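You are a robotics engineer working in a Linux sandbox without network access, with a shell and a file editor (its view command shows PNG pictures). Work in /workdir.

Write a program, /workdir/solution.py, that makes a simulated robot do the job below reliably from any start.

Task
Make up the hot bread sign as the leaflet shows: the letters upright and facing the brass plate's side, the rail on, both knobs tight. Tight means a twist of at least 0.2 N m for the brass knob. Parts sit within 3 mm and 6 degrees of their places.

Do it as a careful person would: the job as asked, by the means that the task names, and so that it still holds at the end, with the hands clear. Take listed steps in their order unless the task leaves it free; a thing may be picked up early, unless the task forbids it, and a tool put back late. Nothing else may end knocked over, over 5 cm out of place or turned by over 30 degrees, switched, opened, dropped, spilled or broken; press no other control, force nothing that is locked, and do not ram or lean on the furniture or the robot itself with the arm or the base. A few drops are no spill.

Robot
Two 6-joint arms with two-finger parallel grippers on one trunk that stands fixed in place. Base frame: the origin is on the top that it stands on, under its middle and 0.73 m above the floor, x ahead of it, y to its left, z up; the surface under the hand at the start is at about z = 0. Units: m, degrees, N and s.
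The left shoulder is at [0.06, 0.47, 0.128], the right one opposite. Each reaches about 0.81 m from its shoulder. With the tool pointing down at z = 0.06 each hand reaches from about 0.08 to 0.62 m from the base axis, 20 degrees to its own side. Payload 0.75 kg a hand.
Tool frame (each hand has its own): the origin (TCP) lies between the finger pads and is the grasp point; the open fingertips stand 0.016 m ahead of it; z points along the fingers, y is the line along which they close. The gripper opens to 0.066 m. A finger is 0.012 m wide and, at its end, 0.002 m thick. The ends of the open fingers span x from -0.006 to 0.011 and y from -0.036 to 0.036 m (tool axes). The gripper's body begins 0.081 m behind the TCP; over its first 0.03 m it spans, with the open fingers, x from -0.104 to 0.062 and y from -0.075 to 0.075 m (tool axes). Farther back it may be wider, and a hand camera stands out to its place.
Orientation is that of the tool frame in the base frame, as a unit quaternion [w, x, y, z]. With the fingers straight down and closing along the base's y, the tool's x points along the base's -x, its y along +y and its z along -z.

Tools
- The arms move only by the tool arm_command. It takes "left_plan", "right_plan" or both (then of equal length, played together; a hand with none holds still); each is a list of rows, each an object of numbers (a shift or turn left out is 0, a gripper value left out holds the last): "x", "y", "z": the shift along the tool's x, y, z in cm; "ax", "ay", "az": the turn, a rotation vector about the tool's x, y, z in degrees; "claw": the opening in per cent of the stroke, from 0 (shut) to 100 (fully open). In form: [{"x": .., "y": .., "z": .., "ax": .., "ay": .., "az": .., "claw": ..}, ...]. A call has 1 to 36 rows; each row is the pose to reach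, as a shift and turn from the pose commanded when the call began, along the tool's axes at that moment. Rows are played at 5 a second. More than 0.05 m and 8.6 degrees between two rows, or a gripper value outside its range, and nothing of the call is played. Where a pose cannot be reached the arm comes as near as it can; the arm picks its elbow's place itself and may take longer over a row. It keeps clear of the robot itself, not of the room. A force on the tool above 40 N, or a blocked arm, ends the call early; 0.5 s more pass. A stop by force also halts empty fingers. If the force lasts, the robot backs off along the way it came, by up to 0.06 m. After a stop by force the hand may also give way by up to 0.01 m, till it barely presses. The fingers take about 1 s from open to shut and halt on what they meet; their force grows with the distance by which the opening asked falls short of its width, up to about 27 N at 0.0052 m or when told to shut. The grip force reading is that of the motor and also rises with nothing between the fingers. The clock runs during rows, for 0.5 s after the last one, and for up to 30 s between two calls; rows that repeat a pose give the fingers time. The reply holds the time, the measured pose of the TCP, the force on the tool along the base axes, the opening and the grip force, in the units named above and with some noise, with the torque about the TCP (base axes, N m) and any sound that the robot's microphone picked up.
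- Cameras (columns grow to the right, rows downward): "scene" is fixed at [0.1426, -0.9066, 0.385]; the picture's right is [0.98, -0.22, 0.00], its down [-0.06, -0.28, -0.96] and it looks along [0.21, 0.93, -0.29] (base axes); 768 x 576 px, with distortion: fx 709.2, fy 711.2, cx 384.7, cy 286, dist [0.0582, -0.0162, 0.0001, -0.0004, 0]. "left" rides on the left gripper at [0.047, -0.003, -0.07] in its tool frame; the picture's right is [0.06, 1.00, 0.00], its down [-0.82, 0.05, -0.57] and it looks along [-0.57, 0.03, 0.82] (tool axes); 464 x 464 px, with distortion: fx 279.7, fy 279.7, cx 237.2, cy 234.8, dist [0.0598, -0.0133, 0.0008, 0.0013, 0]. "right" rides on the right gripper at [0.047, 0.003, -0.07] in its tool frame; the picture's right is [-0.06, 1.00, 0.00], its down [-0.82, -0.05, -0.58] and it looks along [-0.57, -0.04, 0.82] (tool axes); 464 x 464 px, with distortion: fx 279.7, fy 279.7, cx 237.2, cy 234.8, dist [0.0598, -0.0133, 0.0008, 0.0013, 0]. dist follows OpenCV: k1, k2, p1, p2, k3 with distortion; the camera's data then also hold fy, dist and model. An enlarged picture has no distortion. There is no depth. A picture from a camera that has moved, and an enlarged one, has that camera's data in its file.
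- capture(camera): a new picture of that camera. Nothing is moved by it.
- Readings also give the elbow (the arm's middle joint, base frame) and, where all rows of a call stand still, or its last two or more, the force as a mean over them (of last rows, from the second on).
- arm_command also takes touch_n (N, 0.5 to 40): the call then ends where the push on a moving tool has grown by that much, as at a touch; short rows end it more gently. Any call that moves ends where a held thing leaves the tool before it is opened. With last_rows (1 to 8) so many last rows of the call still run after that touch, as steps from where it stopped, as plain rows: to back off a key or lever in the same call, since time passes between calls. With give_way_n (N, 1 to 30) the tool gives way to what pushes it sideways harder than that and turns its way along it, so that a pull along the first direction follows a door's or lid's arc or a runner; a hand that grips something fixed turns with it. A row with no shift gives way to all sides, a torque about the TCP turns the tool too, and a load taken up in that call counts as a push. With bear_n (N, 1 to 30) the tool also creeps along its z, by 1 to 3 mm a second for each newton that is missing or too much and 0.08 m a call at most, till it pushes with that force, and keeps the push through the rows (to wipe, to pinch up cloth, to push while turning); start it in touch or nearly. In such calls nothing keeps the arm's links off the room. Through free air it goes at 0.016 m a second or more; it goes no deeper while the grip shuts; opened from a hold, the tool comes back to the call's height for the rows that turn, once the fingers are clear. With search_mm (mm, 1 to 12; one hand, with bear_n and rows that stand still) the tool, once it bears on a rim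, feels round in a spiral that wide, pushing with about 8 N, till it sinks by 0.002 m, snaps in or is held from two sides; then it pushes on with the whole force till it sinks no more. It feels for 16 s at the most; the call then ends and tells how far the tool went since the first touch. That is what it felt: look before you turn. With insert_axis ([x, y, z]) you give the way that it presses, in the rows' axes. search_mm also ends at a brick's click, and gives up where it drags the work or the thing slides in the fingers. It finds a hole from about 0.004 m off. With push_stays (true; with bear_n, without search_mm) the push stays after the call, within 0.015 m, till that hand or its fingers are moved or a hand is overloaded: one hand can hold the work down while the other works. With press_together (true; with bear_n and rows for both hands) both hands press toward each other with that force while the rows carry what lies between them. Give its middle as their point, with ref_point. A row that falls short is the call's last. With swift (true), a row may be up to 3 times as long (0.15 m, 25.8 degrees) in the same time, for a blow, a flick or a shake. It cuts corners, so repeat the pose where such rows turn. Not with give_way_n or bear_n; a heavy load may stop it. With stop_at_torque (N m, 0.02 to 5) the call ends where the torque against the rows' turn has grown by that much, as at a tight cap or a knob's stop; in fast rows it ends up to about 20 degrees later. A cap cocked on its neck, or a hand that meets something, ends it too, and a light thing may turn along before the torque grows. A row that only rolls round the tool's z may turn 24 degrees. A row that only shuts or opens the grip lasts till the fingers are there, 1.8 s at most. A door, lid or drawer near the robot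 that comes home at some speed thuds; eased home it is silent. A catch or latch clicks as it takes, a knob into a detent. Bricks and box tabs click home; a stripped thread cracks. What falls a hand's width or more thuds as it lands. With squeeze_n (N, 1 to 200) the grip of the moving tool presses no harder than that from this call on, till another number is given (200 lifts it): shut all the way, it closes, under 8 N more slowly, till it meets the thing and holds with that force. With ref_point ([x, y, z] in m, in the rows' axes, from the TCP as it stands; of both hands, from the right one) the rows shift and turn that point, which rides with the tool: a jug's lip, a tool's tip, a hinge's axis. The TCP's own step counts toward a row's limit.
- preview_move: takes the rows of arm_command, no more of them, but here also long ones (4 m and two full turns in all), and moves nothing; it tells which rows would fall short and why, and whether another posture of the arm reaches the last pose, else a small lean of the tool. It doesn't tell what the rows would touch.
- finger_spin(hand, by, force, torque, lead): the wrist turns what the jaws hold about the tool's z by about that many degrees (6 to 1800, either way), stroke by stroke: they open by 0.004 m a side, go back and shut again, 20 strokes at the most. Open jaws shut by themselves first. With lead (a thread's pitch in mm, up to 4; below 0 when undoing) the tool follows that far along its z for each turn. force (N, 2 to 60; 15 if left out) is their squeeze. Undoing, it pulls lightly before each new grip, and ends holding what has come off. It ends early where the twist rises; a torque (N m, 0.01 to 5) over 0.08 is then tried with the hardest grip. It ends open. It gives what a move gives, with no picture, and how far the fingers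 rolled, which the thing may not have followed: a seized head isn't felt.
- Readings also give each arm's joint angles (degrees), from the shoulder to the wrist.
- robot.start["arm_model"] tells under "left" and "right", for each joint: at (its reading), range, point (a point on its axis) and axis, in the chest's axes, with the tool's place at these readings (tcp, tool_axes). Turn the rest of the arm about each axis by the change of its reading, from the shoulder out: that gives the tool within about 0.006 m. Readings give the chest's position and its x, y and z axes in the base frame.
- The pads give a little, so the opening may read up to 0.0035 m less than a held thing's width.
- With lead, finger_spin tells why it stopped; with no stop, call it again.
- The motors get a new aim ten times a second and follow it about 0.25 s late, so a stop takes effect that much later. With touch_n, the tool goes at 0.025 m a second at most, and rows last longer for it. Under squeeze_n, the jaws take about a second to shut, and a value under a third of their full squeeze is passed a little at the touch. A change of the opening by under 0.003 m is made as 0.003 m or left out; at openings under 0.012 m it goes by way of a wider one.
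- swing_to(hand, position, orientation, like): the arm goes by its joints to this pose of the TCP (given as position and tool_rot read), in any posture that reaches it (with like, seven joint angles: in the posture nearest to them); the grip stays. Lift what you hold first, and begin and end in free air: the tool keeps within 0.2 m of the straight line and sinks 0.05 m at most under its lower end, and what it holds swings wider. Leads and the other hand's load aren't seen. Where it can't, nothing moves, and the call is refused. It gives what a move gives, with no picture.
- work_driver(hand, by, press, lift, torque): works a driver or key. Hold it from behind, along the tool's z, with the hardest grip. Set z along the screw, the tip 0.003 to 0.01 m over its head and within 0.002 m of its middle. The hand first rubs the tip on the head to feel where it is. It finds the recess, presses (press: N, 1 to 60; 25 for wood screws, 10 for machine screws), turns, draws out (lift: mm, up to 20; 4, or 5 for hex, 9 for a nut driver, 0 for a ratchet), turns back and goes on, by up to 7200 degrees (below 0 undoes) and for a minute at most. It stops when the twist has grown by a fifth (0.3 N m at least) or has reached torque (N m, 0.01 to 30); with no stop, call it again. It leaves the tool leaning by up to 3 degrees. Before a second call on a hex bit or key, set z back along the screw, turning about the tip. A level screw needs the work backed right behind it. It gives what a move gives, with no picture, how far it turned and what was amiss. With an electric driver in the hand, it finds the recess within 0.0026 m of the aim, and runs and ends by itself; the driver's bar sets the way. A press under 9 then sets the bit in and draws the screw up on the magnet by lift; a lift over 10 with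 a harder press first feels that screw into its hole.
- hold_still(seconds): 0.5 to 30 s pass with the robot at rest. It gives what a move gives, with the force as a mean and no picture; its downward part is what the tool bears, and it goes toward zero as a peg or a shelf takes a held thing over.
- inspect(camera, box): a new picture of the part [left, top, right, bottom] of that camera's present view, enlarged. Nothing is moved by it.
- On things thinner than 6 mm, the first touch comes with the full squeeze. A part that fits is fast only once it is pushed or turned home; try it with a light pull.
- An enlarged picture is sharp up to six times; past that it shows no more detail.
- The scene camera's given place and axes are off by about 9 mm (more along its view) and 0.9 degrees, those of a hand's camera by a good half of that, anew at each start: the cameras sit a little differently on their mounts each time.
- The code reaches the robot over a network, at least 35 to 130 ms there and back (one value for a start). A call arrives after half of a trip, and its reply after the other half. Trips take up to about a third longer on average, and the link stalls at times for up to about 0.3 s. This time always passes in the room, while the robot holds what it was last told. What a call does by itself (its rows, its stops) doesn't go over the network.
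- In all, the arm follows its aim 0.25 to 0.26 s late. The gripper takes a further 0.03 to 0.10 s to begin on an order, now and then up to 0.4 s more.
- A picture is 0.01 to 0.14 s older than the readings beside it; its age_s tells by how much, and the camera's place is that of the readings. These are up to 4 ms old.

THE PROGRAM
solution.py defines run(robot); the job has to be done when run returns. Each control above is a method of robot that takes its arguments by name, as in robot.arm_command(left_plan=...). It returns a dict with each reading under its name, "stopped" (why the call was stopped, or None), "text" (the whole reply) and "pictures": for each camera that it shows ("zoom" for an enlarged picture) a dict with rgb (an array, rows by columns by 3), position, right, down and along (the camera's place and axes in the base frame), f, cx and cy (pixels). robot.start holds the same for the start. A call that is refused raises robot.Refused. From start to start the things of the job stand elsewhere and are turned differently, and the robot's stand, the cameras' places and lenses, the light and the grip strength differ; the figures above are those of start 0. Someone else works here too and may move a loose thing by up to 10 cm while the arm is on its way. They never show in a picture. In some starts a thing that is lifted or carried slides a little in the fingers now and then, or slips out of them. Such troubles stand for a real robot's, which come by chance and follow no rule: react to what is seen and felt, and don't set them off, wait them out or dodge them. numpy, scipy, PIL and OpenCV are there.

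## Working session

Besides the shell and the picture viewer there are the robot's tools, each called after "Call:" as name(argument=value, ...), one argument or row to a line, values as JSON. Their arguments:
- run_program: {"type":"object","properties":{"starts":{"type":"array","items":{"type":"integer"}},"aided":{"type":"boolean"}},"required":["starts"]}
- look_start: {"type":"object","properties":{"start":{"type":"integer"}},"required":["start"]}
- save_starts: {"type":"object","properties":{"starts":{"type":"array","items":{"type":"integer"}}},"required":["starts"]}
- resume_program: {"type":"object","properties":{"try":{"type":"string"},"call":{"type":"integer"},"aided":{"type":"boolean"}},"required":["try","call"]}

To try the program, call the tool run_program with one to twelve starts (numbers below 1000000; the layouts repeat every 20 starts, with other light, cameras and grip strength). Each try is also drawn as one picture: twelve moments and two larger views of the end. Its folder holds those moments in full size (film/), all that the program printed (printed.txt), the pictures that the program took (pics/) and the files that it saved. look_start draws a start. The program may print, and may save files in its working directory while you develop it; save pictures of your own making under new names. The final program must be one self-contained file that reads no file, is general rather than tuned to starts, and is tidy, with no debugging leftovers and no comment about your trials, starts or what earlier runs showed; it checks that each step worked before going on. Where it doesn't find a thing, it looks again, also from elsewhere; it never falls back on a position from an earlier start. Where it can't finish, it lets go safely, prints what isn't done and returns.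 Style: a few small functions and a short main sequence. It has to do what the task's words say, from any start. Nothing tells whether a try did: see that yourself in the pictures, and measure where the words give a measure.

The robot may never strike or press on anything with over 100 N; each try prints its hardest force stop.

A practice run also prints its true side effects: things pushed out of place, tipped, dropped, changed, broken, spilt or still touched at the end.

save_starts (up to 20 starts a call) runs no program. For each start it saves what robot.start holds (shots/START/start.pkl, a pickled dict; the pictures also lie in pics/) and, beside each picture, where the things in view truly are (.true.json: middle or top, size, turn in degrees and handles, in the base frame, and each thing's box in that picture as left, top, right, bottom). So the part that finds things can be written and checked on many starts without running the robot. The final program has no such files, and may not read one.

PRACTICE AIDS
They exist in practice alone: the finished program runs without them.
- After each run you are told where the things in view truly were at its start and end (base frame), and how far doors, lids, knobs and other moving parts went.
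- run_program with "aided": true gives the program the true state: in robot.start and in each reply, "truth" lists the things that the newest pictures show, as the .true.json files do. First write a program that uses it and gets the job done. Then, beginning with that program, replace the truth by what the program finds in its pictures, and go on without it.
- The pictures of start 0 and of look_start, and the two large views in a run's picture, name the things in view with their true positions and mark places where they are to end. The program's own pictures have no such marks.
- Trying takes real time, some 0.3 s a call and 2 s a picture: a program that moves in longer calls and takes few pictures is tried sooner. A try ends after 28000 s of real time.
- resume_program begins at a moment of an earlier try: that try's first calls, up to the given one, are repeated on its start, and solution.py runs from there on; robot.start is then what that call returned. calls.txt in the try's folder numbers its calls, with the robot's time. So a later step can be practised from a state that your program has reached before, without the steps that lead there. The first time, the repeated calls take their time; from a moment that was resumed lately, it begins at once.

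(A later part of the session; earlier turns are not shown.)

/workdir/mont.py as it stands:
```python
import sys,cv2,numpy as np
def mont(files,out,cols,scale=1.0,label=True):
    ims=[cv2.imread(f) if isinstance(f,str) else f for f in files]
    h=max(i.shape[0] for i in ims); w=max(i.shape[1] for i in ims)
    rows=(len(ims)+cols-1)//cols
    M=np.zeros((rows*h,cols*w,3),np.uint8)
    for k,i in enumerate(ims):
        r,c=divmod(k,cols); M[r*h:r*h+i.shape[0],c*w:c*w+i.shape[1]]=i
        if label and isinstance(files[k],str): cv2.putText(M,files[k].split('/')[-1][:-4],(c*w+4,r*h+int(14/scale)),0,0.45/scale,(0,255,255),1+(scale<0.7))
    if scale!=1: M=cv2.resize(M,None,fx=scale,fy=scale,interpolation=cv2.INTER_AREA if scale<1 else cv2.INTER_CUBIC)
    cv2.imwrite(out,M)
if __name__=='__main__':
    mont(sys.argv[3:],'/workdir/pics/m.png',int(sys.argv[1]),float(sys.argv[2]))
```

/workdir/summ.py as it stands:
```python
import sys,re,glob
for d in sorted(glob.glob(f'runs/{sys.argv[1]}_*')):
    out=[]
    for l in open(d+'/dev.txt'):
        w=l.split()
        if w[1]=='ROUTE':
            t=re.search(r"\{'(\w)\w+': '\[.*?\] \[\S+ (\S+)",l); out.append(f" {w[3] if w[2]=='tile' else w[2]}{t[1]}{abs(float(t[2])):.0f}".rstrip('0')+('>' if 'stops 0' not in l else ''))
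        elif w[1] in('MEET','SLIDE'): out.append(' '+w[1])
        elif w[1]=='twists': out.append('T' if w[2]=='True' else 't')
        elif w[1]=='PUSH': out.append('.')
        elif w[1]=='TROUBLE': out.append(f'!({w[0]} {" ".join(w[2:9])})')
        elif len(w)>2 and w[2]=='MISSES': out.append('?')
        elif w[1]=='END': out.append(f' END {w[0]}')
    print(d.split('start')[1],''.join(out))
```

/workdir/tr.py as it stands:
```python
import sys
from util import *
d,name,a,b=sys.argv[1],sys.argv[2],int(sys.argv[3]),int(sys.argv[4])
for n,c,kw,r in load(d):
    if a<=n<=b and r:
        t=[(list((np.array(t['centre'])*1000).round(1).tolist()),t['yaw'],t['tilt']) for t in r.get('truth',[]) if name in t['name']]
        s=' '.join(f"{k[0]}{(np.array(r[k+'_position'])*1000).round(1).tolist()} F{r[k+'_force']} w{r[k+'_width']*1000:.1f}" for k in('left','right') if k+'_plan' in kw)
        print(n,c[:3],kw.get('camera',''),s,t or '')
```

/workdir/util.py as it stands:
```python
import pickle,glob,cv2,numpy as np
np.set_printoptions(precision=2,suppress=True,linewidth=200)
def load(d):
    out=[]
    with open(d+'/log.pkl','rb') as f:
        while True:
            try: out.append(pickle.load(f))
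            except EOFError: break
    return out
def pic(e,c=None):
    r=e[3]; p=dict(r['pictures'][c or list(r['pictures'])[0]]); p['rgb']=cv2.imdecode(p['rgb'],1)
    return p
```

Call:
run_program(
  starts=[110,113,114,115,119,121,122,127,123,124,125,126],
  aided=true,
)

```text
start 110: the program ran to its end; ended at 1256 s after 958 calls; force stops 0; side effects: none; picture: runs/023_start110/film.png
truly, at the start (base frame, m): sign base middle [0.21, 0.089, 0.048], turned 85.0 degrees; letter e tile middle [0.231, 0.483, 0.035], turned -106.0 degrees; letter q tile middle [0.219, 0.439, 0.035], turned -106.0 degrees; letter t tile middle [0.289, 0.467, 0.055], turned -106.0 degrees; letter n tile middle [0.276, 0.423, 0.055], turned -106.0 degrees; letter u tile middle [0.107, -0.211, 0.035], turned -103.0 degrees; letter p tile middle [0.097, -0.256, 0.035], turned -103.0 degrees; letter o tile middle [0.165, -0.225, 0.055], turned -103.0 degrees; letter e tile middle [0.155, -0.27, 0.055], turned -103.0 degrees; accented letter a tile middle [0.145, -0.315, 0.055], turned -103.0 degrees; sign rail middle [0.415, 0.058, 0.013], turned -95.0 degrees; brass knob middle [0.368, 0.38, 0.013], turned -139.0 degrees; brass knob middle [0.253, -0.33, 0.013], turned 149.0 degrees; rail rest middle [0.346, 0.068, 0.009], turned -89.0 degrees; leaflet middle [0.555, 0.131, 0.133], turned -88.0 degrees; letter block middle [0.126, -0.263, 0.018], turned -103.0 degrees
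truly, at the end (base frame, m): sign base middle [0.205, 0.089, 0.048], turned 86.0 degrees; letter e tile middle [0.209, 0.135, 0.045], turned 86.0 degrees; letter q tile middle [0.204, 0.064, 0.045], turned 86.0 degrees; letter t tile middle [0.214, 0.207, 0.045], turned 86.0 degrees; letter n tile middle [0.211, 0.171, 0.045], turned 86.0 degrees; letter u tile middle [0.207, 0.099, 0.045], turned 86.0 degrees; letter p tile middle [0.195, -0.066, 0.045], turned 86.0 degrees; letter o tile middle [0.2, 0.005, 0.045], turned 86.0 degrees; letter e tile middle [0.216, 0.243, 0.045], turned 86.0 degrees; accented letter a tile middle [0.198, -0.031, 0.045], turned 86.0 degrees; sign rail middle [0.206, 0.089, 0.078], turned -94.0 degrees; brass knob middle [0.218, 0.28, 0.099], turned 116.0 degrees; brass knob middle [0.192, -0.103, 0.098], turned 175.0 degrees; letter f tile middle [0.264, 0.378, 0.055], turned -106.0 degrees; letter a tile middle [0.206, 0.394, 0.035], turned -106.0 degrees; letter block middle [0.248, 0.431, 0.018], turned -106.0 degrees
Setback: the knob is no longer where it was
Setback: the knob is no longer where it was

start 113: the program ran to its end; ended at 1105 s after 886 calls; force stops 0; side effects: none; picture: runs/023_start113/film.png
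truly, at the start (base frame, m): sign base middle [0.271, -0.029, 0.048], turned -96.0 degrees; letter e tile middle [0.243, 0.362, 0.035], turned -75.0 degrees; letter q tile middle [0.255, 0.318, 0.035], turned -75.0 degrees; letter t tile middle [0.301, 0.378, 0.055], turned -75.0 degrees; letter n tile middle [0.313, 0.334, 0.055], turned -75.0 degrees; letter u tile middle [0.254, -0.306, 0.035], turned -86.0 degrees; letter p tile middle [0.258, -0.352, 0.035], turned -86.0 degrees; letter o tile middle [0.314, -0.301, 0.055], turned -86.0 degrees; letter e tile middle [0.318, -0.347, 0.055], turned -86.0 degrees; accented letter a tile middle [0.321, -0.393, 0.055], turned -86.0 degrees; sign rail middle [0.478, -0.026, 0.026], turned -91.0 degrees; brass knob middle [0.552, 0.267, 0.013], turned -41.0 degrees; brass knob middle [0.407, -0.187, 0.013], turned -156.0 degrees; rail rest middle [0.455, 0.0, 0.009], turned -96.0 degrees; letter f tile middle [0.325, 0.289, 0.055], turned -75.0 degrees; letter a tile middle [0.267, 0.273, 0.035], turned -75.0 degrees
truly, at the end (base frame, m): sign base middle [0.267, -0.03, 0.048], turned -96.0 degrees; letter u tile middle [0.265, -0.041, 0.045], turned -96.0 degrees; letter p tile middle [0.282, 0.124, 0.045], turned -96.0 degrees; letter o tile middle [0.275, 0.053, 0.045], turned -96.0 degrees; letter e tile middle [0.262, -0.077, 0.045], turned -96.0 degrees; accented letter a tile middle [0.278, 0.089, 0.045], turned -96.0 degrees; sign rail middle [0.267, -0.03, 0.078], turned -96.0 degrees; brass knob middle [0.286, 0.161, 0.098], turned -28.0 degrees; brass knob middle [0.248, -0.221, 0.098], turned -100.0 degrees; letter r tile middle [0.263, -0.397, 0.035], turned -86.0 degrees; letter block middle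 [0.291, -0.349, 0.018], turned -86.0 degrees; letter f tile middle [0.326, 0.289, 0.055], turned -75.0 degrees; letter block middle [0.286, 0.325, 0.018], turned -75.0 degrees; letter a tile middle [0.268, 0.273, 0.035], turned -75.0 degrees
Setback: the knob is no longer where it was

start 114: the program ran to its end; ended at 801 s after 478 calls; force stops 0; side effects: none; picture: runs/023_start114/film.png
truly, at the start (base frame, m): sign base middle [0.293, -0.025, 0.048], turned -90.0 degrees; letter e tile middle [0.256, 0.34, 0.035], turned -55.0 degrees; letter q tile middle [0.283, 0.302, 0.035], turned -55.0 degrees; letter t tile middle [0.305, 0.374, 0.055], turned -55.0 degrees; letter n tile middle [0.332, 0.337, 0.055], turned -55.0 degrees; letter u tile middle [0.226, -0.369, 0.035], turned -86.0 degrees; letter p tile middle [0.23, -0.414, 0.035], turned -86.0 degrees; letter o tile middle [0.286, -0.364, 0.055], turned -86.0 degrees; letter e tile middle [0.29, -0.41, 0.055], turned -86.0 degrees; accented letter a tile middle [0.293, -0.456, 0.055], turned -86.0 degrees; sign rail middle [0.509, 0.044, 0.008], turned -91.0 degrees; brass knob middle [0.573, 0.262, 0.013], turned 131.0 degrees; brass knob middle [0.365, -0.111, 0.013], turned -90.0 degrees; letter f tile middle [0.358, 0.299, 0.055], turned -55.0 degrees; letter block middle [0.308, 0.32, 0.018], turned -55.0 degrees; letter a tile middle [0.309, 0.265, 0.035], turned -55.0 degrees
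truly, at the end (base frame, m): sign base middle [0.293, -0.025, 0.048], turned -90.0 degrees; letter e tile middle [0.257, 0.339, 0.035], turned -55.0 degrees; letter q tile middle [0.293, 0.001, 0.045], turned -90.0 degrees; letter t tile middle [0.306, 0.374, 0.055], turned -55.0 degrees; letter n tile middle [0.333, 0.337, 0.055], turned -55.0 degrees; letter u tile middle [0.292, -0.036, 0.045], turned -89.0 degrees; letter p tile middle [0.293, 0.13, 0.045], turned -90.0 degrees; letter o tile middle [0.292, 0.058, 0.045], turned -90.0 degrees; letter e tile middle [0.303, -0.41, 0.055], turned -88.0 degrees; accented letter a tile middle [0.292, 0.094, 0.045], turned -90.0 degrees; sign rail middle [0.509, 0.044, 0.008], turned -91.0 degrees; brass knob middle [0.573, 0.262, 0.013], turned 131.0 degrees; brass knob middle [0.365, -0.111, 0.013], turned -90.0 degrees; letter r tile middle [0.24, -0.458, 0.035], turned -88.0 degrees; letter block middle [0.269, -0.411, 0.018], turned -88.0 degrees; letter f tile middle [0.359, 0.299, 0.055], turned -55.0 degrees
Setback: the letter rack is no longer where it was
Setback: the letter rack is no longer where it was
Setback: the letter rack is no longer where it was
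Setback: the letter rack is no longer where it was
Setback: the letter rack is no longer where it was
Setback: the letter rack is no longer where it was
Setback: the letter rack is no longer where it was
Setback: the letter rack is no longer where it was
Not done: the letters, the rail, the knobs (too many setbacks).

start 115: the program ran to its end; ended at 1511 s after 1034 calls; force stops 0; side effects: none; picture: runs/023_start115/film.png
truly, at the start (base frame, m): sign base middle [0.256, -0.005, 0.048], turned -94.0 degrees; letter e tile middle [0.202, 0.439, 0.035], turned -105.0 degrees; letter q tile middle [0.19, 0.395, 0.035], turned -105.0 degrees; letter t tile middle [0.26, 0.423, 0.055], turned -105.0 degrees; letter n tile middle [0.248, 0.379, 0.055], turned -105.0 degrees; letter u tile middle [0.194, -0.322, 0.035], turned -69.0 degrees; letter p tile middle [0.211, -0.364, 0.035], turned -69.0 degrees; letter o tile middle [0.25, -0.3, 0.055], turned -69.0 degrees; letter e tile middle [0.267, -0.342, 0.055], turned -69.0 degrees; accented letter a tile middle [0.284, -0.385, 0.055], turned -69.0 degrees; sign rail middle [0.405, -0.036, 0.026], turned -90.0 degrees; brass knob middle [0.547, 0.297, 0.013], turned -4.0 degrees; brass knob middle [0.47, -0.346, 0.013], turned -41.0 degrees; rail rest middle [0.405, -0.036, 0.009], turned -90.0 degrees; leaflet middle [0.588, -0.061, 0.133], turned -88.0 degrees; letter r tile middle [0.228, -0.407, 0.035], turned -69.0 degrees
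truly, at the end (base frame, m): sign base middle [0.256, -0.005, 0.048], turned -94.0 degrees; letter e tile middle [0.244, -0.159, 0.045], turned -94.0 degrees; letter q tile middle [0.258, 0.021, 0.045], turned -94.0 degrees; letter t tile middle [0.247, -0.123, 0.045], turned -94.0 degrees; letter n tile middle [0.249, -0.088, 0.045], turned -94.0 degrees; letter u tile middle [0.255, -0.016, 0.045], turned -94.0 degrees; letter p tile middle [0.268, 0.15, 0.045], turned -94.0 degrees; letter o tile middle [0.262, 0.078, 0.045], turned -95.0 degrees; letter e tile middle [0.252, -0.051, 0.045], turned -95.0 degrees; accented letter a tile middle [0.265, 0.114, 0.045], turned -94.0 degrees; sign rail middle [0.257, -0.004, 0.078], turned -94.0 degrees; brass knob middle [0.547, 0.297, 0.013], turned -4.0 degrees; brass knob middle [0.246, -0.176, 0.099], turned -124.0 degrees; letter r tile middle [0.229, -0.407, 0.035], turned -69.0 degrees; letter block middle [0.24, -0.353, 0.018], turned -69.0 degrees; letter block middle [0.22, 0.387, 0.018], turned -105.0 degrees
Setback: the knob is no longer where it was
Setback: the knob is no longer where it was
Setback: the knob is no longer where it was
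Setback: the knob is no longer where it was
Setback: the knob is nowhere to be seen
Setback: the knob is nowhere to be seen
Setback: the knob is nowhere to be seen
Setback: the knob is nowhere to be seen
Not done: the knobs (too many setbacks).

start 119: the program ran to its end; ended at 1213 s after 986 calls; force stops 0; side effects: none; picture: runs/023_start119/film.png
truly, at the start (base frame, m): sign base middle [0.245, 0.0, 0.048], turned -79.0 degrees; letter e tile middle [0.16, 0.351, 0.035], turned -62.0 degrees; letter q tile middle [0.182, 0.31, 0.035], turned -62.0 degrees; letter t tile middle [0.213, 0.379, 0.055], turned -62.0 degrees; letter n tile middle [0.235, 0.339, 0.055], turned -62.0 degrees; letter u tile middle [0.283, -0.285, 0.035], turned -113.0 degrees; letter p tile middle [0.265, -0.327, 0.035], turned -113.0 degrees; letter o tile middle [0.338, -0.309, 0.055], turned -113.0 degrees; letter e tile middle [0.32, -0.351, 0.055], turned -113.0 degrees; accented letter a tile middle [0.301, -0.393, 0.055], turned -113.0 degrees; sign rail middle [0.464, 0.093, 0.008], turned -91.0 degrees; brass knob middle [0.428, 0.36, 0.013], turned 173.0 degrees; brass knob middle [0.415, -0.288, 0.013], turned -138.0 degrees; rail rest middle [0.402, 0.06, 0.009], turned -94.0 degrees; letter block middle [0.293, -0.339, 0.018], turned -113.0 degrees; letter r tile middle [0.246, -0.369, 0.035], turned -113.0 degrees
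truly, at the end (base frame, m): sign base middle [0.24, 0.001, 0.048], turned -79.0 degrees; letter q tile middle [0.235, 0.026, 0.045], turned -79.0 degrees; letter u tile middle [0.242, -0.01, 0.045], turned -79.0 degrees; letter p tile middle [0.211, 0.153, 0.045], turned -79.0 degrees; letter o tile middle [0.225, 0.083, 0.045], turned -79.0 degrees; letter e tile middle [0.249, -0.045, 0.045], turned -79.0 degrees; accented letter a tile middle [0.218, 0.118, 0.045], turned -79.0 degrees; sign rail middle [0.24, 0.002, 0.078], turned -79.0 degrees; brass knob middle [0.205, 0.19, 0.098], turned 75.0 degrees; brass knob middle [0.276, -0.188, 0.098], turned -47.0 degrees; letter r tile middle [0.25, -0.368, 0.035], turned -114.0 degrees; letter f tile middle [0.256, 0.299, 0.055], turned -62.0 degrees; letter block middle [0.297, -0.339, 0.018], turned -114.0 degrees; letter block middle [0.208, 0.326, 0.018], turned -62.0 degrees; letter a tile middle [0.203, 0.271, 0.035], turned -62.0 degrees

start 121: the program ran to its end; ended at 1376 s after 1114 calls; force stops 0; side effects: none; picture: runs/023_start121/film.png
truly, at the start (base frame, m): sign base middle [0.266, 0.045, 0.048], turned -74.0 degrees; letter e tile middle [0.357, 0.423, 0.035], turned -90.0 degrees; letter q tile middle [0.357, 0.377, 0.035], turned -90.0 degrees; letter t tile middle [0.417, 0.423, 0.055], turned -90.0 degrees; letter n tile middle [0.417, 0.377, 0.055], turned -90.0 degrees; letter u tile middle [0.18, -0.256, 0.035], turned -81.0 degrees; letter p tile middle [0.187, -0.302, 0.035], turned -81.0 degrees; letter o tile middle [0.239, -0.247, 0.055], turned -81.0 degrees; letter e tile middle [0.246, -0.293, 0.055], turned -81.0 degrees; accented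 letter a tile middle [0.253, -0.338, 0.055], turned -81.0 degrees; sign rail middle [0.436, 0.031, 0.026], turned -99.0 degrees; brass knob middle [0.181, 0.416, 0.013], turned 164.0 degrees; brass knob middle [0.512, -0.254, 0.013], turned -27.0 degrees; letter block middle [0.217, -0.297, 0.018], turned -81.0 degrees; letter r tile middle [0.194, -0.347, 0.035], turned -81.0 degrees; rail rest middle [0.436, 0.031, 0.009], turned -99.0 degrees
truly, at the end (base frame, m): sign base middle [0.259, 0.052, 0.048], turned -73.0 degrees; letter e tile middle [0.304, -0.097, 0.045], turned -73.0 degrees; letter q tile middle [0.252, 0.076, 0.045], turned -73.0 degrees; letter t tile middle [0.293, -0.062, 0.045], turned -74.0 degrees; letter n tile middle [0.283, -0.028, 0.045], turned -73.0 degrees; letter u tile middle [0.262, 0.042, 0.045], turned -73.0 degrees; letter p tile middle [0.215, 0.2, 0.045], turned -73.0 degrees; letter o tile middle [0.235, 0.131, 0.045], turned -73.0 degrees; letter e tile middle [0.273, 0.007, 0.045], turned -73.0 degrees; accented letter a tile middle [0.225, 0.166, 0.045], turned -73.0 degrees; sign rail middle [0.26, 0.051, 0.077], turned -73.0 degrees; brass knob middle [0.204, 0.236, 0.098], turned 45.0 degrees; brass knob middle [0.315, -0.132, 0.098], turned -61.0 degrees; letter a tile middle [0.357, 0.331, 0.035], turned -91.0 degrees; letter f tile middle [0.417, 0.331, 0.055], turned -91.0 degrees; letter block middle [0.388, 0.377, 0.018], turned -91.0 degrees

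start 122: the program ran to its end; ended at 945 s after 691 calls; force stops 0; side effects: none; picture: runs/023_start122/film.png
truly, at the start (base frame, m): sign base middle [0.25, 0.021, 0.048], turned 73.0 degrees; letter e tile middle [0.307, 0.442, 0.035], turned -79.0 degrees; letter q tile middle [0.316, 0.397, 0.035], turned -79.0 degrees; letter t tile middle [0.366, 0.453, 0.055], turned -79.0 degrees; letter n tile middle [0.375, 0.408, 0.055], turned -79.0 degrees; letter u tile middle [0.376, -0.314, 0.035], turned -53.0 degrees; letter p tile middle [0.403, -0.351, 0.035], turned -53.0 degrees; letter o tile middle [0.424, -0.279, 0.055], turned -53.0 degrees; letter e tile middle [0.451, -0.316, 0.055], turned -53.0 degrees; accented letter a tile middle [0.479, -0.353, 0.055], turned -53.0 degrees; sign rail middle [0.417, 0.07, 0.026], turned -88.0 degrees; brass knob middle [0.497, 0.157, 0.013], turned 89.0 degrees; brass knob middle [0.185, -0.422, 0.013], turned 96.0 degrees; letter block middle [0.346, 0.402, 0.018], turned -79.0 degrees; letter f tile middle [0.383, 0.363, 0.055], turned -79.0 degrees; letter r tile middle [0.431, -0.388, 0.035], turned -53.0 degrees
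truly, at the end (base frame, m): sign base middle [0.25, 0.021, 0.048], turned 73.0 degrees; letter e tile middle [0.265, 0.066, 0.045], turned 73.0 degrees; letter q tile middle [0.244, -0.003, 0.045], turned 73.0 degrees; letter t tile middle [0.286, 0.135, 0.045], turned 73.0 degrees; letter n tile middle [0.275, 0.1, 0.045], turned 73.0 degrees; letter u tile middle [0.254, 0.032, 0.045], turned 73.0 degrees; letter p tile middle [0.206, -0.127, 0.045], turned 73.0 degrees; letter o tile middle [0.227, -0.058, 0.045], turned 74.0 degrees; letter e tile middle [0.296, 0.169, 0.045], turned 73.0 degrees; accented letter a tile middle [0.216, -0.093, 0.045], turned 73.0 degrees; sign rail middle [0.25, 0.021, 0.078], turned -107.0 degrees; brass knob middle [0.497, 0.157, 0.013], turned 89.0 degrees; brass knob middle [0.185, -0.422, 0.013], turned 96.0 degrees; letter r tile middle [0.43, -0.388, 0.035], turned -53.0 degrees; letter f tile middle [0.384, 0.363, 0.055], turned -79.0 degrees; letter a tile middle [0.325, 0.351, 0.035], turned -79.0 degrees
Setback: the arm fell short: None
Setback: the arm fell short: None
Setback: the arm fell short: None
Setback: the arm fell short: None
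Setback: the arm fell short: None
Setback: the knob cannot be gripped where it lies
Setback: the arm fell short: None
Setback: the knob cannot be gripped where it lies
Not done: the knobs (too many setbacks).

start 127: the program ran to its end; ended at 1277 s after 1047 calls; force stops 0; side effects: none; picture: runs/023_start127/film.png
truly, at the start (base frame, m): sign base middle [0.191, 0.095, 0.048], turned -85.0 degrees; letter e tile middle [0.223, 0.487, 0.035], turned -94.0 degrees; letter q tile middle [0.22, 0.441, 0.035], turned -94.0 degrees; letter t tile middle [0.283, 0.483, 0.055], turned -94.0 degrees; letter n tile middle [0.28, 0.437, 0.055], turned -94.0 degrees; letter u tile middle [0.199, -0.216, 0.035], turned -67.0 degrees; letter p tile middle [0.217, -0.258, 0.035], turned -67.0 degrees; letter o tile middle [0.254, -0.193, 0.055], turned -67.0 degrees; letter e tile middle [0.272, -0.235, 0.055], turned -67.0 degrees; accented letter a tile middle [0.29, -0.277, 0.055], turned -67.0 degrees; sign rail middle [0.311, 0.1, 0.026], turned -85.0 degrees; brass knob middle [0.516, 0.431, 0.013], turned 16.0 degrees; brass knob middle [0.454, -0.234, 0.013], turned 153.0 degrees; rail rest middle [0.311, 0.1, 0.009], turned -85.0 degrees; letter block middle [0.245, -0.246, 0.018], turned -67.0 degrees; letter r tile middle [0.235, -0.301, 0.035], turned -67.0 degrees
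truly, at the end (base frame, m): sign base middle [0.187, 0.1, 0.048], turned -84.0 degrees; letter e tile middle [0.202, -0.054, 0.045], turned -85.0 degrees; letter q tile middle [0.184, 0.125, 0.045], turned -84.0 degrees; letter t tile middle [0.199, -0.019, 0.045], turned -84.0 degrees; letter n tile middle [0.195, 0.018, 0.045], turned -84.0 degrees; letter u tile middle [0.188, 0.089, 0.045], turned -84.0 degrees; letter p tile middle [0.171, 0.254, 0.045], turned -84.0 degrees; letter o tile middle [0.179, 0.182, 0.045], turned -84.0 degrees; letter e tile middle [0.192, 0.054, 0.045], turned -84.0 degrees; accented letter a tile middle [0.175, 0.218, 0.045], turned -85.0 degrees; sign rail middle [0.188, 0.1, 0.078], turned -84.0 degrees; brass knob middle [0.168, 0.291, 0.099], turned -79.0 degrees; brass knob middle [0.206, -0.091, 0.098], turned -116.0 degrees; letter f tile middle [0.278, 0.391, 0.055], turned -94.0 degrees; letter a tile middle [0.218, 0.395, 0.035], turned -94.0 degrees; letter block middle [0.251, 0.439, 0.018], turned -94.0 degrees
Setback: the tile does not go in

start 123: the program ran to its end; ended at 1577 s after 1145 calls; force stops 0; side effects: hs knob0 on the floor; picture: runs/023_start123/film.png
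truly, at the start (base frame, m): sign base middle [0.232, 0.102, 0.048], turned -92.0 degrees; letter e tile middle [0.238, 0.479, 0.035], turned -93.0 degrees; letter q tile middle [0.235, 0.433, 0.035], turned -93.0 degrees; letter t tile middle [0.298, 0.476, 0.055], turned -93.0 degrees; letter n tile middle [0.295, 0.43, 0.055], turned -93.0 degrees; letter u tile middle [0.188, -0.16, 0.035], turned -99.0 degrees; letter p tile middle [0.181, -0.206, 0.035], turned -99.0 degrees; letter o tile middle [0.247, -0.17, 0.055], turned -99.0 degrees; letter e tile middle [0.24, -0.215, 0.055], turned -99.0 degrees; accented letter a tile middle [0.232, -0.261, 0.055], turned -99.0 degrees; sign rail middle [0.379, 0.06, 0.026], turned -80.0 degrees; brass knob middle [0.401, 0.536, 0.013], turned -167.0 degrees; brass knob middle [0.382, -0.205, 0.013], turned 154.0 degrees; letter block middle [0.211, -0.211, 0.018], turned -99.0 degrees; rail rest middle [0.379, 0.06, 0.009], turned -80.0 degrees; letter r tile middle [0.173, -0.251, 0.035], turned -99.0 degrees
truly, at the end (base frame, m): sign base middle [0.232, 0.101, 0.048], turned -92.0 degrees; letter e tile middle [0.225, -0.054, 0.045], turned -93.0 degrees; letter q tile middle [0.233, 0.126, 0.045], turned -92.0 degrees; letter t tile middle [0.226, -0.018, 0.045], turned -92.0 degrees; letter n tile middle [0.228, 0.019, 0.045], turned -92.0 degrees; letter u tile middle [0.231, 0.09, 0.045], turned -93.0 degrees; letter p tile middle [0.238, 0.256, 0.045], turned -92.0 degrees; letter o tile middle [0.235, 0.184, 0.045], turned -92.0 degrees; letter e tile middle [0.229, 0.055, 0.045], turned -92.0 degrees; accented letter a tile middle [0.237, 0.22, 0.045], turned -92.0 degrees; sign rail middle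 [0.232, 0.101, 0.078], turned -92.0 degrees; brass knob middle [0.224, -0.09, 0.098], turned -120.0 degrees; letter f tile middle [0.294, 0.384, 0.055], turned -93.0 degrees; letter a tile middle [0.234, 0.387, 0.035], turned -93.0 degrees; letter block middle [0.267, 0.432, 0.018], turned -93.0 degrees; letter r tile middle [0.176, -0.25, 0.035], turned -99.0 degrees
Setback: the arm fell short: stopped in row 5 (left hand): the held thing left the tool; the commanded pose is now the measured one
Setback: the knob is no longer where it was
Setback: the knob does not go in
Setback: the knob is no longer where it was
Setback: the knob is no longer where it was
Setback: the knob is nowhere to be seen
Setback: the knob is nowhere to be seen
Setback: the knob is nowhere to be seen
Not done: the knobs (too many setbacks).

start 124: the program ran to its end; ended at 1029 s after 845 calls; force stops 0; side effects: none; picture: runs/023_start124/film.png
truly, at the start (base frame, m): sign base middle [0.232, -0.029, 0.048], turned 73.0 degrees; letter e tile middle [0.285, 0.371, 0.035], turned -71.0 degrees; letter q tile middle [0.3, 0.328, 0.035], turned -71.0 degrees; letter t tile middle [0.342, 0.391, 0.055], turned -71.0 degrees; letter n tile middle [0.357, 0.348, 0.055], turned -71.0 degrees; letter u tile middle [0.248, -0.339, 0.035], turned -58.0 degrees; letter p tile middle [0.273, -0.378, 0.035], turned -58.0 degrees; letter o tile middle [0.299, -0.307, 0.055], turned -58.0 degrees; letter e tile middle [0.324, -0.346, 0.055], turned -58.0 degrees; accented letter a tile middle [0.348, -0.385, 0.055], turned -58.0 degrees; sign rail middle [0.421, 0.022, 0.026], turned -89.0 degrees; brass knob middle [0.498, -0.085, 0.013], turned -80.0 degrees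; brass knob middle [0.54, -0.297, 0.013], turned -136.0 degrees; letter block middle [0.299, -0.362, 0.018], turned -58.0 degrees; rail rest middle [0.421, 0.022, 0.009], turned -89.0 degrees; letter r tile middle [0.298, -0.417, 0.035], turned -58.0 degrees
truly, at the end (base frame, m): sign base middle [0.229, -0.028, 0.048], turned 74.0 degrees; letter u tile middle [0.233, -0.017, 0.045], turned 73.0 degrees; letter p tile middle [0.187, -0.177, 0.045], turned 74.0 degrees; letter o tile middle [0.207, -0.107, 0.045], turned 74.0 degrees; letter e tile middle [0.273, 0.121, 0.045], turned 74.0 degrees; accented letter a tile middle [0.197, -0.142, 0.045], turned 74.0 degrees; sign rail middle [0.229, -0.029, 0.078], turned -106.0 degrees; brass knob middle [0.283, 0.157, 0.098], turned 6.0 degrees; brass knob middle [0.176, -0.212, 0.098], turned -41.0 degrees; letter f tile middle [0.372, 0.304, 0.055], turned -71.0 degrees; letter r tile middle [0.298, -0.417, 0.035], turned -58.0 degrees; letter block middle [0.329, 0.338, 0.018], turned -71.0 degrees; letter a tile middle [0.315, 0.285, 0.035], turned -71.0 degrees; letter block middle [0.299, -0.362, 0.018], turned -58.0 degrees

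start 125: the program ran to its end; ended at 1858 s after 1371 calls; force stops 0; side effects: none; picture: runs/023_start125/film.png
truly, at the start (base frame, m): sign base middle [0.302, -0.02, 0.048], turned -88.0 degrees; letter e tile middle [0.307, 0.395, 0.035], turned -87.0 degrees; letter q tile middle [0.309, 0.349, 0.035], turned -87.0 degrees; letter t tile middle [0.367, 0.398, 0.055], turned -87.0 degrees; letter n tile middle [0.369, 0.352, 0.055], turned -87.0 degrees; letter u tile middle [0.326, -0.305, 0.035], turned -88.0 degrees; letter p tile middle [0.327, -0.351, 0.035], turned -88.0 degrees; letter o tile middle [0.386, -0.302, 0.055], turned -88.0 degrees; letter e tile middle [0.387, -0.348, 0.055], turned -88.0 degrees; accented letter a tile middle [0.389, -0.394, 0.055], turned -88.0 degrees; sign rail middle [0.403, 0.016, 0.026], turned -95.0 degrees; brass knob middle [0.463, 0.296, 0.013], turned 24.0 degrees; rail rest middle [0.422, 0.028, 0.009], turned -86.0 degrees; letter r tile middle [0.329, -0.397, 0.035], turned -88.0 degrees; letter block middle [0.358, -0.349, 0.018], turned -88.0 degrees; letter a tile middle [0.312, 0.303, 0.035], turned -87.0 degrees
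truly, at the end (base frame, m): sign base middle [0.294, -0.017, 0.048], turned -87.0 degrees; letter e tile middle [0.302, -0.171, 0.045], turned -87.0 degrees; letter q tile middle [0.292, 0.008, 0.045], turned -87.0 degrees; letter t tile middle [0.3, -0.135, 0.045], turned -87.0 degrees; letter n tile middle [0.298, -0.099, 0.045], turned -87.0 degrees; letter u tile middle [0.294, -0.028, 0.045], turned -87.0 degrees; letter p tile middle [0.285, 0.138, 0.045], turned -87.0 degrees; letter o tile middle [0.289, 0.066, 0.045], turned -87.0 degrees; letter e tile middle [0.296, -0.064, 0.045], turned -87.0 degrees; accented letter a tile middle [0.286, 0.102, 0.045], turned -87.0 degrees; sign rail middle [0.146, -0.056, 0.024], turned -46.0 degrees; brass knob middle [0.283, 0.175, 0.098], turned -64.0 degrees; brass knob middle [0.304, -0.208, 0.098], turned 16.0 degrees; letter r tile middle [0.331, -0.396, 0.035], turned -88.0 degrees; letter f tile middle [0.372, 0.306, 0.055], turned -87.0 degrees; letter a tile middle [0.312, 0.303, 0.035], turned -87.0 degrees
Setback: the tile does not go in
Setback: the base is no longer where it was
Setback: the rail is no longer where it was
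Setback: the knob is no longer where it was
Setback: the knob is no longer where it was
Setback: the knob is no longer where it was
Setback: the knob is no longer where it was
Setback: the knob is no longer where it was
Setback: the knob is no longer where it was
Setback: the knob is no longer where it was

start 126: the program ran to its end; ended at 1210 s after 1027 calls; force stops 0; side effects: none; picture: runs/023_start126/film.png
truly, at the start (base frame, m): sign base middle [0.331, -0.004, 0.048], turned -91.0 degrees; letter e tile middle [0.213, 0.376, 0.035], turned -74.0 degrees; letter q tile middle [0.226, 0.332, 0.035], turned -74.0 degrees; letter t tile middle [0.271, 0.393, 0.055], turned -74.0 degrees; letter n tile middle [0.284, 0.349, 0.055], turned -74.0 degrees; letter u tile middle [0.22, -0.342, 0.035], turned -104.0 degrees; letter p tile middle [0.209, -0.387, 0.035], turned -104.0 degrees; letter o tile middle [0.278, -0.357, 0.055], turned -104.0 degrees; letter e tile middle [0.267, -0.402, 0.055], turned -104.0 degrees; accented letter a tile middle [0.256, -0.446, 0.055], turned -104.0 degrees; sign rail middle [0.429, -0.025, 0.026], turned -87.0 degrees; brass knob middle [0.143, -0.003, 0.013], turned -7.0 degrees; brass knob middle [0.45, -0.362, 0.013], turned -107.0 degrees; rail rest middle [0.429, -0.025, 0.009], turned -87.0 degrees; letter block middle [0.238, -0.394, 0.018], turned -104.0 degrees; letter r tile middle [0.198, -0.432, 0.035], turned -104.0 degrees
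truly, at the end (base frame, m): sign base middle [0.326, -0.005, 0.048], turned -91.0 degrees; letter e tile middle [0.323, -0.159, 0.045], turned -91.0 degrees; letter q tile middle [0.326, 0.02, 0.045], turned -91.0 degrees; letter t tile middle [0.324, -0.123, 0.045], turned -91.0 degrees; letter n tile middle [0.324, -0.088, 0.045], turned -91.0 degrees; letter u tile middle [0.325, -0.015, 0.045], turned -91.0 degrees; letter p tile middle [0.327, 0.151, 0.045], turned -90.0 degrees; letter o tile middle [0.326, 0.078, 0.045], turned -91.0 degrees; letter e tile middle [0.325, -0.051, 0.045], turned -91.0 degrees; accented letter a tile middle [0.327, 0.114, 0.045], turned -91.0 degrees; sign rail middle [0.326, -0.005, 0.078], turned -91.0 degrees; brass knob middle [0.328, 0.187, 0.098], turned -119.0 degrees; brass knob middle [0.323, -0.197, 0.098], turned -29.0 degrees; letter r tile middle [0.198, -0.431, 0.035], turned -105.0 degrees; letter block middle [0.239, -0.394, 0.018], turned -105.0 degrees; letter f tile middle [0.297, 0.305, 0.055], turned -74.0 degrees
```

```bash
cd /workdir && python3 summ.py 023 | sed -e 's/ is no longer where it/ moved/g; s/the //g; s/ is nowhere to be seen/ gone/g' | cut -c1-420; grep -n -B8 -m1 TROUBLE runs/023_start114/dev.txt | cut -c1-200; grep -c . runs/023_start114/dev.txt; grep "MISSES" runs/023_start114/dev.txt | cut -c1-120 | head
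```

```text
110  Pr>. Pr.. Ãr>. Ãr.. Or>. Ol.. Ql.. Ur>. Ul... El... Nl.. Tl.. Er>. El.. MEET?. raill.. knobr..?!(552 knob moved)?!(568 knob moved)tttttttTT knobl..tttttttTT END 958
113  Pr>. Pl.. Ãr22.. Or12.. Ql12.... Ur.. Er... Nl>. Nr.. Tl>. Tr.. El>. Er.. raill.. knobr..?!(501 knob moved)tttttttTT knobl..tttttttT END 886
114  Pr>. Pl.. Ãr>. Ãl.. Or22... Ql12.... Ur..... Er?!(319 letter rack is no longer where) Er12?!(337 letter rack is no longer where) Er?!(369 letter rack is no longer where) Er?!(386 letter rack is no longer where) Er22?!(419 letter rack is no longer where) Er12?!(439 letter rack is no longer where) Er12?!(457 letter rack is no longer where) Er?!(474 letter rack is no longer where)!(474 too many setbacks) END 478
115  Pr>. Pl.. Ãr>. Ãl... Or22... Ql>. Ql... Ur... Er..... Nl22............. Tl>?. Tr.. El12>. Er.. raill.. knobr?!(629 knob moved)??? knobr.....?!(697 knob moved)??? knobr?!(727 knob moved) knobr..?..?!(775 knob moved)???!(841 knob gone)!(900 knob gone)!(965 knob gone)!(1030 knob gone)!(1030 too many setbacks) END 1034
119  Pr>. Pl.. Ãr22.. Or22... Ql.. Ur..... Er... Nl22... Tl>. Tr... El>. Er.. raill.. knobr??...tttttttTTT knobl..ttttttttTTT END 986
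121  Pr>. Pl.. Ãr>. Ãl............ Or>. Ol... Ql.. Ur12.. Er12..... Nl12............ Tl22... El>?. Er.. raill.. knobr..tttttttTT knobl25>?. knobl..tttttttTT END 1114
122  Pr.. Ãr.. Or..... Ql.. Ur12.. El.. Nl.. Tl.. Er>. El.. raill.. knobr25>!(409 arm fell short: None) knobr25>!(448 arm fell short: None) knobr25>!(487 arm fell short: None) knobr25>!(522 arm fell short: None) knobr25>!(561 arm fell short: None)!(605 knob cannot be gripped where it) knobr25>!(643 arm fell short: None)!(687 knob cannot be gripped where it)!(687 too many setbacks) END 691
123  Pr>. Pl.. Ãr>. Ãl.. Or>. Ol.... Ql...... Ur22.. Er12....... Nl... Tl12... El12.. raill.. knobr...tttttttT knobl!(753 arm fell short: stopped in row) knobl???..?!(795 knob moved)??? knobl???.?.?.?.........!(908 knob does not go in)?.?!(925 knob moved) knobl??.?.?..?!(971 knob moved)???!(1031 knob gone)!(1086 knob gone)!(1141 knob gone)!(1141 too many setbacks) END 1145
124  Pr.. Ãr.. Or.. Ql12...... Ur.. El..... Nl.. Tl.. Er>?. El.. raill.. knobr..tttttttT knobr25>. knobl..tttttttT END 845
125  Pr>. Pl.... Ãr>. Ãl............!(260 tile does not go in). Ãl12........ Or22......... Ql12.. Ur.. Er..... Nl>. Nr.. Tl>. Tr.. El>. Er.... raill?!(709 base moved)??. raill........?!(800 rail moved)?? knobr?..tttttttTT?!(1025 knob moved)?!(1044 knob moved)?!(1063 knob moved)?!(1082 knob moved)?!(1101 knob moved)?!(1120 knob moved)T knobl..ttttttt?!(1330 knob moved)T END 1371
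126  Pr12>. Pl.. Ãr>. Ãl.. Or>. Ol.... Ql12... Ur12... Er.. Nl>. Nr..... Tl>. Tr.. El>. Er... raill.. knobr....tttttttTT knobl....tttttttTtTT END 1027
127  Pr>. Pl.. Ãr>. Ãl12... Or>. Ol... Ql.. Ur22............!(386 tile does not go in). Ul.... Er12.. Nl.... Tl12.. El12.. raill.. knobr..tttttttTTttT knobl..tttttttTT END 1047
183-305 r sees tile 0.97/64 d[-0.1 0. 0. ] [0. 0.1 0.1] -> [1.4 -0.7 54.6] [-179.5 0.1 -1. ]
184-310 settle 5 [array([1.39, -1.45, 0.01])]
185-311 PUSH [(array([-1.18, -0.94, 1.19]), [0.8, 4.8, 6.1])]
186-312 PUSH [(array([-0.67, -0.43, 2.28]), [6.0, 12.3, 14.1])]
187-312 let go at [11.3 -0.5 16.3] [-0.2 0.1 -0.2] [(0.0079, [6.0, 12.3, 14.1])]
188-315 r sees tile 0.98/64 d[0.3 0.1 0.2] [-0. -0. 0.2] -> [11. 0. 16.1] [-0. -0. 0.1]
189-316 ROUTE tile E from [297.8 -409.7 26. ] [0. 0. -85.7] stops 0 to [301.3 -71.3 16.1] [-0. 0. -90.3] {'right': '[1.3 -0. 50.5] [180. 0. -0.]'} 0.0
190-319 r MISSES letter rack 0.21/178 0.61/177 -> [267.9 -412. 0. ] [0. 0. -85.7]
191:319 TROUBLE the letter rack is no longer where it was
278
319 r MISSES letter rack 0.21/178 0.61/177 -> [267.9 -412. 0. ] [0. 0. -85.7]
337 r MISSES letter rack 0.55/171 0.54/171 -> [276.9 -411.1 0. ] [0. -0. -88.]
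369 r MISSES letter rack 0.61/164 0.60/164 -> [276.3 -409.4 -0. ] [0. 0. -87.8]
386 r MISSES letter rack 0.62/190 0.62/190 -> [277.3 -411.4 -0. ] [0. 0. -87.9]
419 r MISSES letter rack 0.59/153 0.59/166 -> [276.8 -411.1 -0. ] [0. 0. -88.]
439 r MISSES letter rack 0.52/131 0.52/131 -> [276.4 -410.6 0. ] [0. 0. -88.]
457 r MISSES letter rack 0.56/170 0.56/170 -> [277. -411.2 -0. ] [0. 0. -87.9]
474 r MISSES letter rack 0.63/164 0.62/164 -> [276.6 -410.6 0. ] [0. 0. -87.9]
```

```bash
cd /workdir && grep "letter rack" runs/023_start114/dev.txt | grep -v recog | head -24| cut -c1-130; python3 tr.py runs/023_start114 "letter block" 283 296 | cut -c1-160; python3 mont.py 3 0.55 runs/023_start114/f{319,337,386}.jpg
```

```text
65 l sees letter rack 0.92/498 d[-0. 0.2 0.5] [0. 0. 0.1] -> [319.2 320.5 0. ] [0. -0. -55.1]
69 r sees letter rack 0.97/501 d[0.2 0.8 0.9] [0.1 -0.1 -0. ] -> [266.7 -411.8 0. ] [0. 0. -85.9]
70 FOUND letter rack [319.2 320.5 0. ] [0. -0. -55.1]
70 FOUND letter rack [266.7 -411.8 0. ] [0. 0. -85.9]
77 r sees letter rack 0.99/430 d[0.3 1.7 0.4] [0.2 -0.1 0.1] -> [267.1 -411.7 0. ] [0. 0. -85.8]
79 r sees letter rack 0.93/237 d[-0.1 0.4 -0. ] [-0. -0.1 -0.1] -> [267.2 -411.7 -0. ] [0. 0. -85.8]
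130 r sees letter rack 0.91/351 d[0.1 0.4 -0. ] [0. 0. -0.1] -> [267.3 -412. -0. ] [0. -0. -85.9]
132 r sees letter rack 0.91/325 d[0. 0.2 0.1] [-0. -0.1 0.1] -> [267.3 -411.9 -0. ] [0. -0. -85.8]
181 r sees letter rack 0.83/208 0.87/206 d[0.8 2. 0.3] [0.1 -0.1 0.6] -> [267.6 -412.1 -0. ] [0. -0. -85.8]
183 r sees letter rack 0.89/202 d[-0.2 0.1 0.2] [-0.1 0. 0.3] -> [267.6 -411.9 -0. ] [0. 0. -85.7]
215 l sees letter rack 0.97/371 d[0.2 -0.5 0.6] [0.1 0. -0.2] -> [318.9 320.5 0. ] [0. 0. -55.2]
217 l sees letter rack 0.98/236 d[0.2 -0.1 0.2] [-0.1 0. 0.1] -> [318.9 320.5 0. ] [0. 0. -55.2]
262 r sees letter rack 0.96/199 d[0.6 2.8 0.4] [0.3 -0.2 0.4] -> [267.8 -412. -0. ] [0. -0. -85.7]
264 r sees letter rack 0.98/112 d[0.3 0.6 0.2] [0.1 0. 0.1] -> [267.9 -412.1 -0. ] [0. -0. -85.7]
319 r MISSES letter rack 0.21/178 0.61/177 -> [267.9 -412. 0. ] [0. 0. -85.7]
319 TROUBLE the letter rack is no longer where it was
337 r MISSES letter rack 0.55/171 0.54/171 -> [276.9 -411.1 0. ] [0. -0. -88.]
337 TROUBLE the letter rack is no longer where it was
369 r MISSES letter rack 0.61/164 0.60/164 -> [276.3 -409.4 -0. ] [0. 0. -87.8]
369 TROUBLE the letter rack is no longer where it was
386 r MISSES letter rack 0.62/190 0.62/190 -> [277.3 -411.4 -0. ] [0. 0. -87.9]
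386 TROUBLE the letter rack is no longer where it was
419 r MISSES letter rack 0.59/153 0.59/166 -> [276.8 -411.1 -0. ] [0. 0. -88.]
419 TROUBLE the letter rack is no longer where it was
283 arm  r[297.8, -36.5, 86.7] F[-9.7, -16.1, -3.6] w7.9 
284 arm  r[297.4, -37.7, 85.7] F[7.2, 14.7, -0.3] w7.9 
285 arm  r[295.7, -40.7, 83.4] F[-1.0, -2.6, 2.8] w7.9 
286 arm  r[297.9, -37.8, 84.7] F[-0.1, 0.5, -5.4] w7.9 
287 arm  r[298.5, -37.4, 82.2] F[3.0, 4.7, 13.9] w7.9 
288 arm  r[298.9, -36.7, 88.7] F[-0.5, 0.0, -8.4] w7.9 
289 arm  r[296.6, -40.3, 86.4] F[10.4, 16.6, 0.1] w7.9 
290 arm  r[298.2, -37.1, 89.7] F[-1.5, -1.2, -6.5] w7.9 
291 cap right  
292 arm  r[297.4, -37.7, 84.6] F[1.6, 3.7, 6.0] w7.9 
293 arm  r[297.4, -39.1, 83.5] F[-6.8, -10.5, -0.5] w7.9 
294 arm  r[297.8, -38.4, 81.3] F[2.7, 4.2, 14.1] w7.9 
295 arm  r[297.8, -38.7, 87.3] F[-0.6, -0.4, -8.7] w7.9 
296 cap right  
```

View /workdir/pics/m.png

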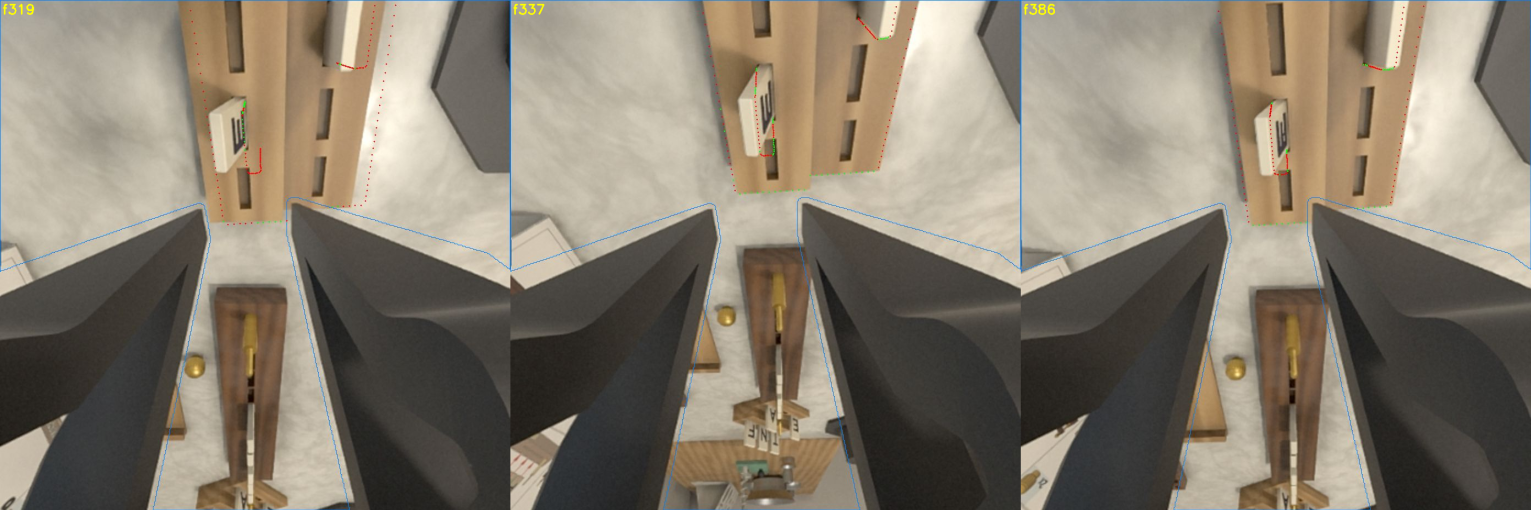

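```bash
cd /workdir && python3 tr.py runs/023_start114 "letter r" 262 272 | cut -c1-160; echo; grep -A6 -m1 "ROUTE knob" runs/023_start122/dev.txt | cut -c1-220; python3 - <<'E'
from util import *
for n,c,kw,r in load('runs/023_start122'):
    if 402<=n<=412 and 'right_joint angles' in r: print(n,c,r['right_position'],r['right_joint angles'],r['right_force'],r['text'].split('\n')[0][:200] if n==407 else '')
E
```

```text
262 cap right  [([236.0, -461.0, 35.0], -85.0, 0)]
263 arm  r[230.3, -374.4, 90.2] F[1.1, -1.3, 6.4] w26.3 [([236.0, -461.0, 35.0], -85.0, 0)]
264 cap right  [([236.0, -461.0, 35.0], -85.0, 0)]
265 arm  r[230.9, -374.6, 54.6] F[0.0, 1.7, 7.7] w26.3 [([236.0, -461.0, 35.0], -85.0, 0)]
266 arm  r[229.1, -375.0, 55.9] F[2.0, 2.6, -8.1] w26.3 [([236.0, -461.0, 35.0], -85.0, 0)]
267 arm  r[234.9, -371.1, 58.4] F[-8.2, -7.1, -0.2] w26.3 [([236.0, -461.0, 35.0], -85.0, 0)]
268 arm  r[228.5, -374.7, 54.7] F[1.0, 2.4, 3.5] w26.3 [([236.0, -461.0, 35.0], -85.0, 0)]
269 arm  r[233.8, -371.7, 59.2] F[-0.7, 1.4, -7.8] w26.3 [([236.0, -461.0, 35.0], -85.0, 0)]
270 arm  r[233.8, -371.0, 59.8] F[3.9, 2.0, 0.3] w8.0 [([238.0, -460.0, 35.0], -86.0, 0)]
271 arm  r[238.7, -367.6, 88.1] F[1.2, 2.2, -9.9] w8.0 [([240.0, -458.0, 35.0], -88.0, 0)]
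272 arm  r[241.8, -365.5, 126.3] F[1.5, -0.4, -8.8] w7.9 [([240.0, -458.0, 35.0], -88.0, 0)]

399 ROUTE knob from [181.5 -423. -0. ] [-0. -0. 0.7] stops 1 to [150. 0. 0.] [0. 0. 150.] {'right': '[1.5 2.6 20.3] [180. 25. 60.]'} 7.2
404 r sees knob 1.00/62 d[0.8 -0.9 -0.4] [-0.1 -0.1 -0.4] -> [181.7 -423.2 -0. ] [-0. -0. 0.2]
406 r sees knob 0.87/75 d[0.7 0.1 0.2] [-0. 0. 0.2] -> [181.8 -423.2 -0. ] [-0. 0. 0.4]
407 REPLY {'right hand out of reach, approached as far as the arm can': "row 1 (row 1: the arm would meet the robot's body; short by 0.003 m and 0.0 degrees)"}
409 TROUBLE the arm fell short: None
416 recognise base 1 True 0.67/370 [248. 20. 0.] [0. 0. 72.]
418 recognise base 2 True 0.62/349 0.69/500 0.62/349 0.69/500 [244.7 19.5 0. ] [-0. -0. 72.8]
402 arm_command [0.1945, -0.1653, 0.1939] [66.2, -4.9, 0.0, 102.2, 0.0, 82.3, -7.4] [0.2, 0.3, -8.6] 
403 arm_command [0.204, -0.3854, 0.1922] [40.3, -21.2, 0.0, 121.8, -8.4, 102.3, 158.8] [9.5, 8.7, 1.8] 
405 arm_command [0.1905, -0.4097, 0.0501] [37.5, -11.8, 0.0, 144.3, -9.6, 71.0, 162.0] [-0.3, 1.6, 7.0] 
407 arm_command [0.1898, -0.4114, 0.0461] [37.3, -11.4, 0.0, 144.9, -9.8, 70.0, 162.1] [-0.5, 1.5, 8.6] t: 569.5
408 swing_to [0.1898, -0.4114, 0.046] [37.3, -11.4, 0.0, 144.9, -9.8, 69.9, 162.1] [-0.3, 1.8, 7.9] 
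409 swing_to [0.1898, -0.4114, 0.046] [37.3, -11.4, 0.0, 144.9, -9.8, 69.9, 162.1] [2.4, 0.6, -5.3] 
410 arm_command [0.1898, -0.4114, 0.046] [37.3, -11.4, 0.0, 144.9, -9.8, 69.9, 162.1] [0.7, 2.0, -4.9] 
411 arm_command [0.1898, -0.4114, 0.046] [37.3, -11.4, 0.0, 144.9, -9.8, 69.9, 162.1] [-1.2, -0.8, 1.6] 
412 arm_command [0.2008, -0.3944, 0.0905] [39.1, -14.5, 0.0, 137.1, -8.8, 80.8, 161.5] [1.7, -0.9, -9.7] 
```

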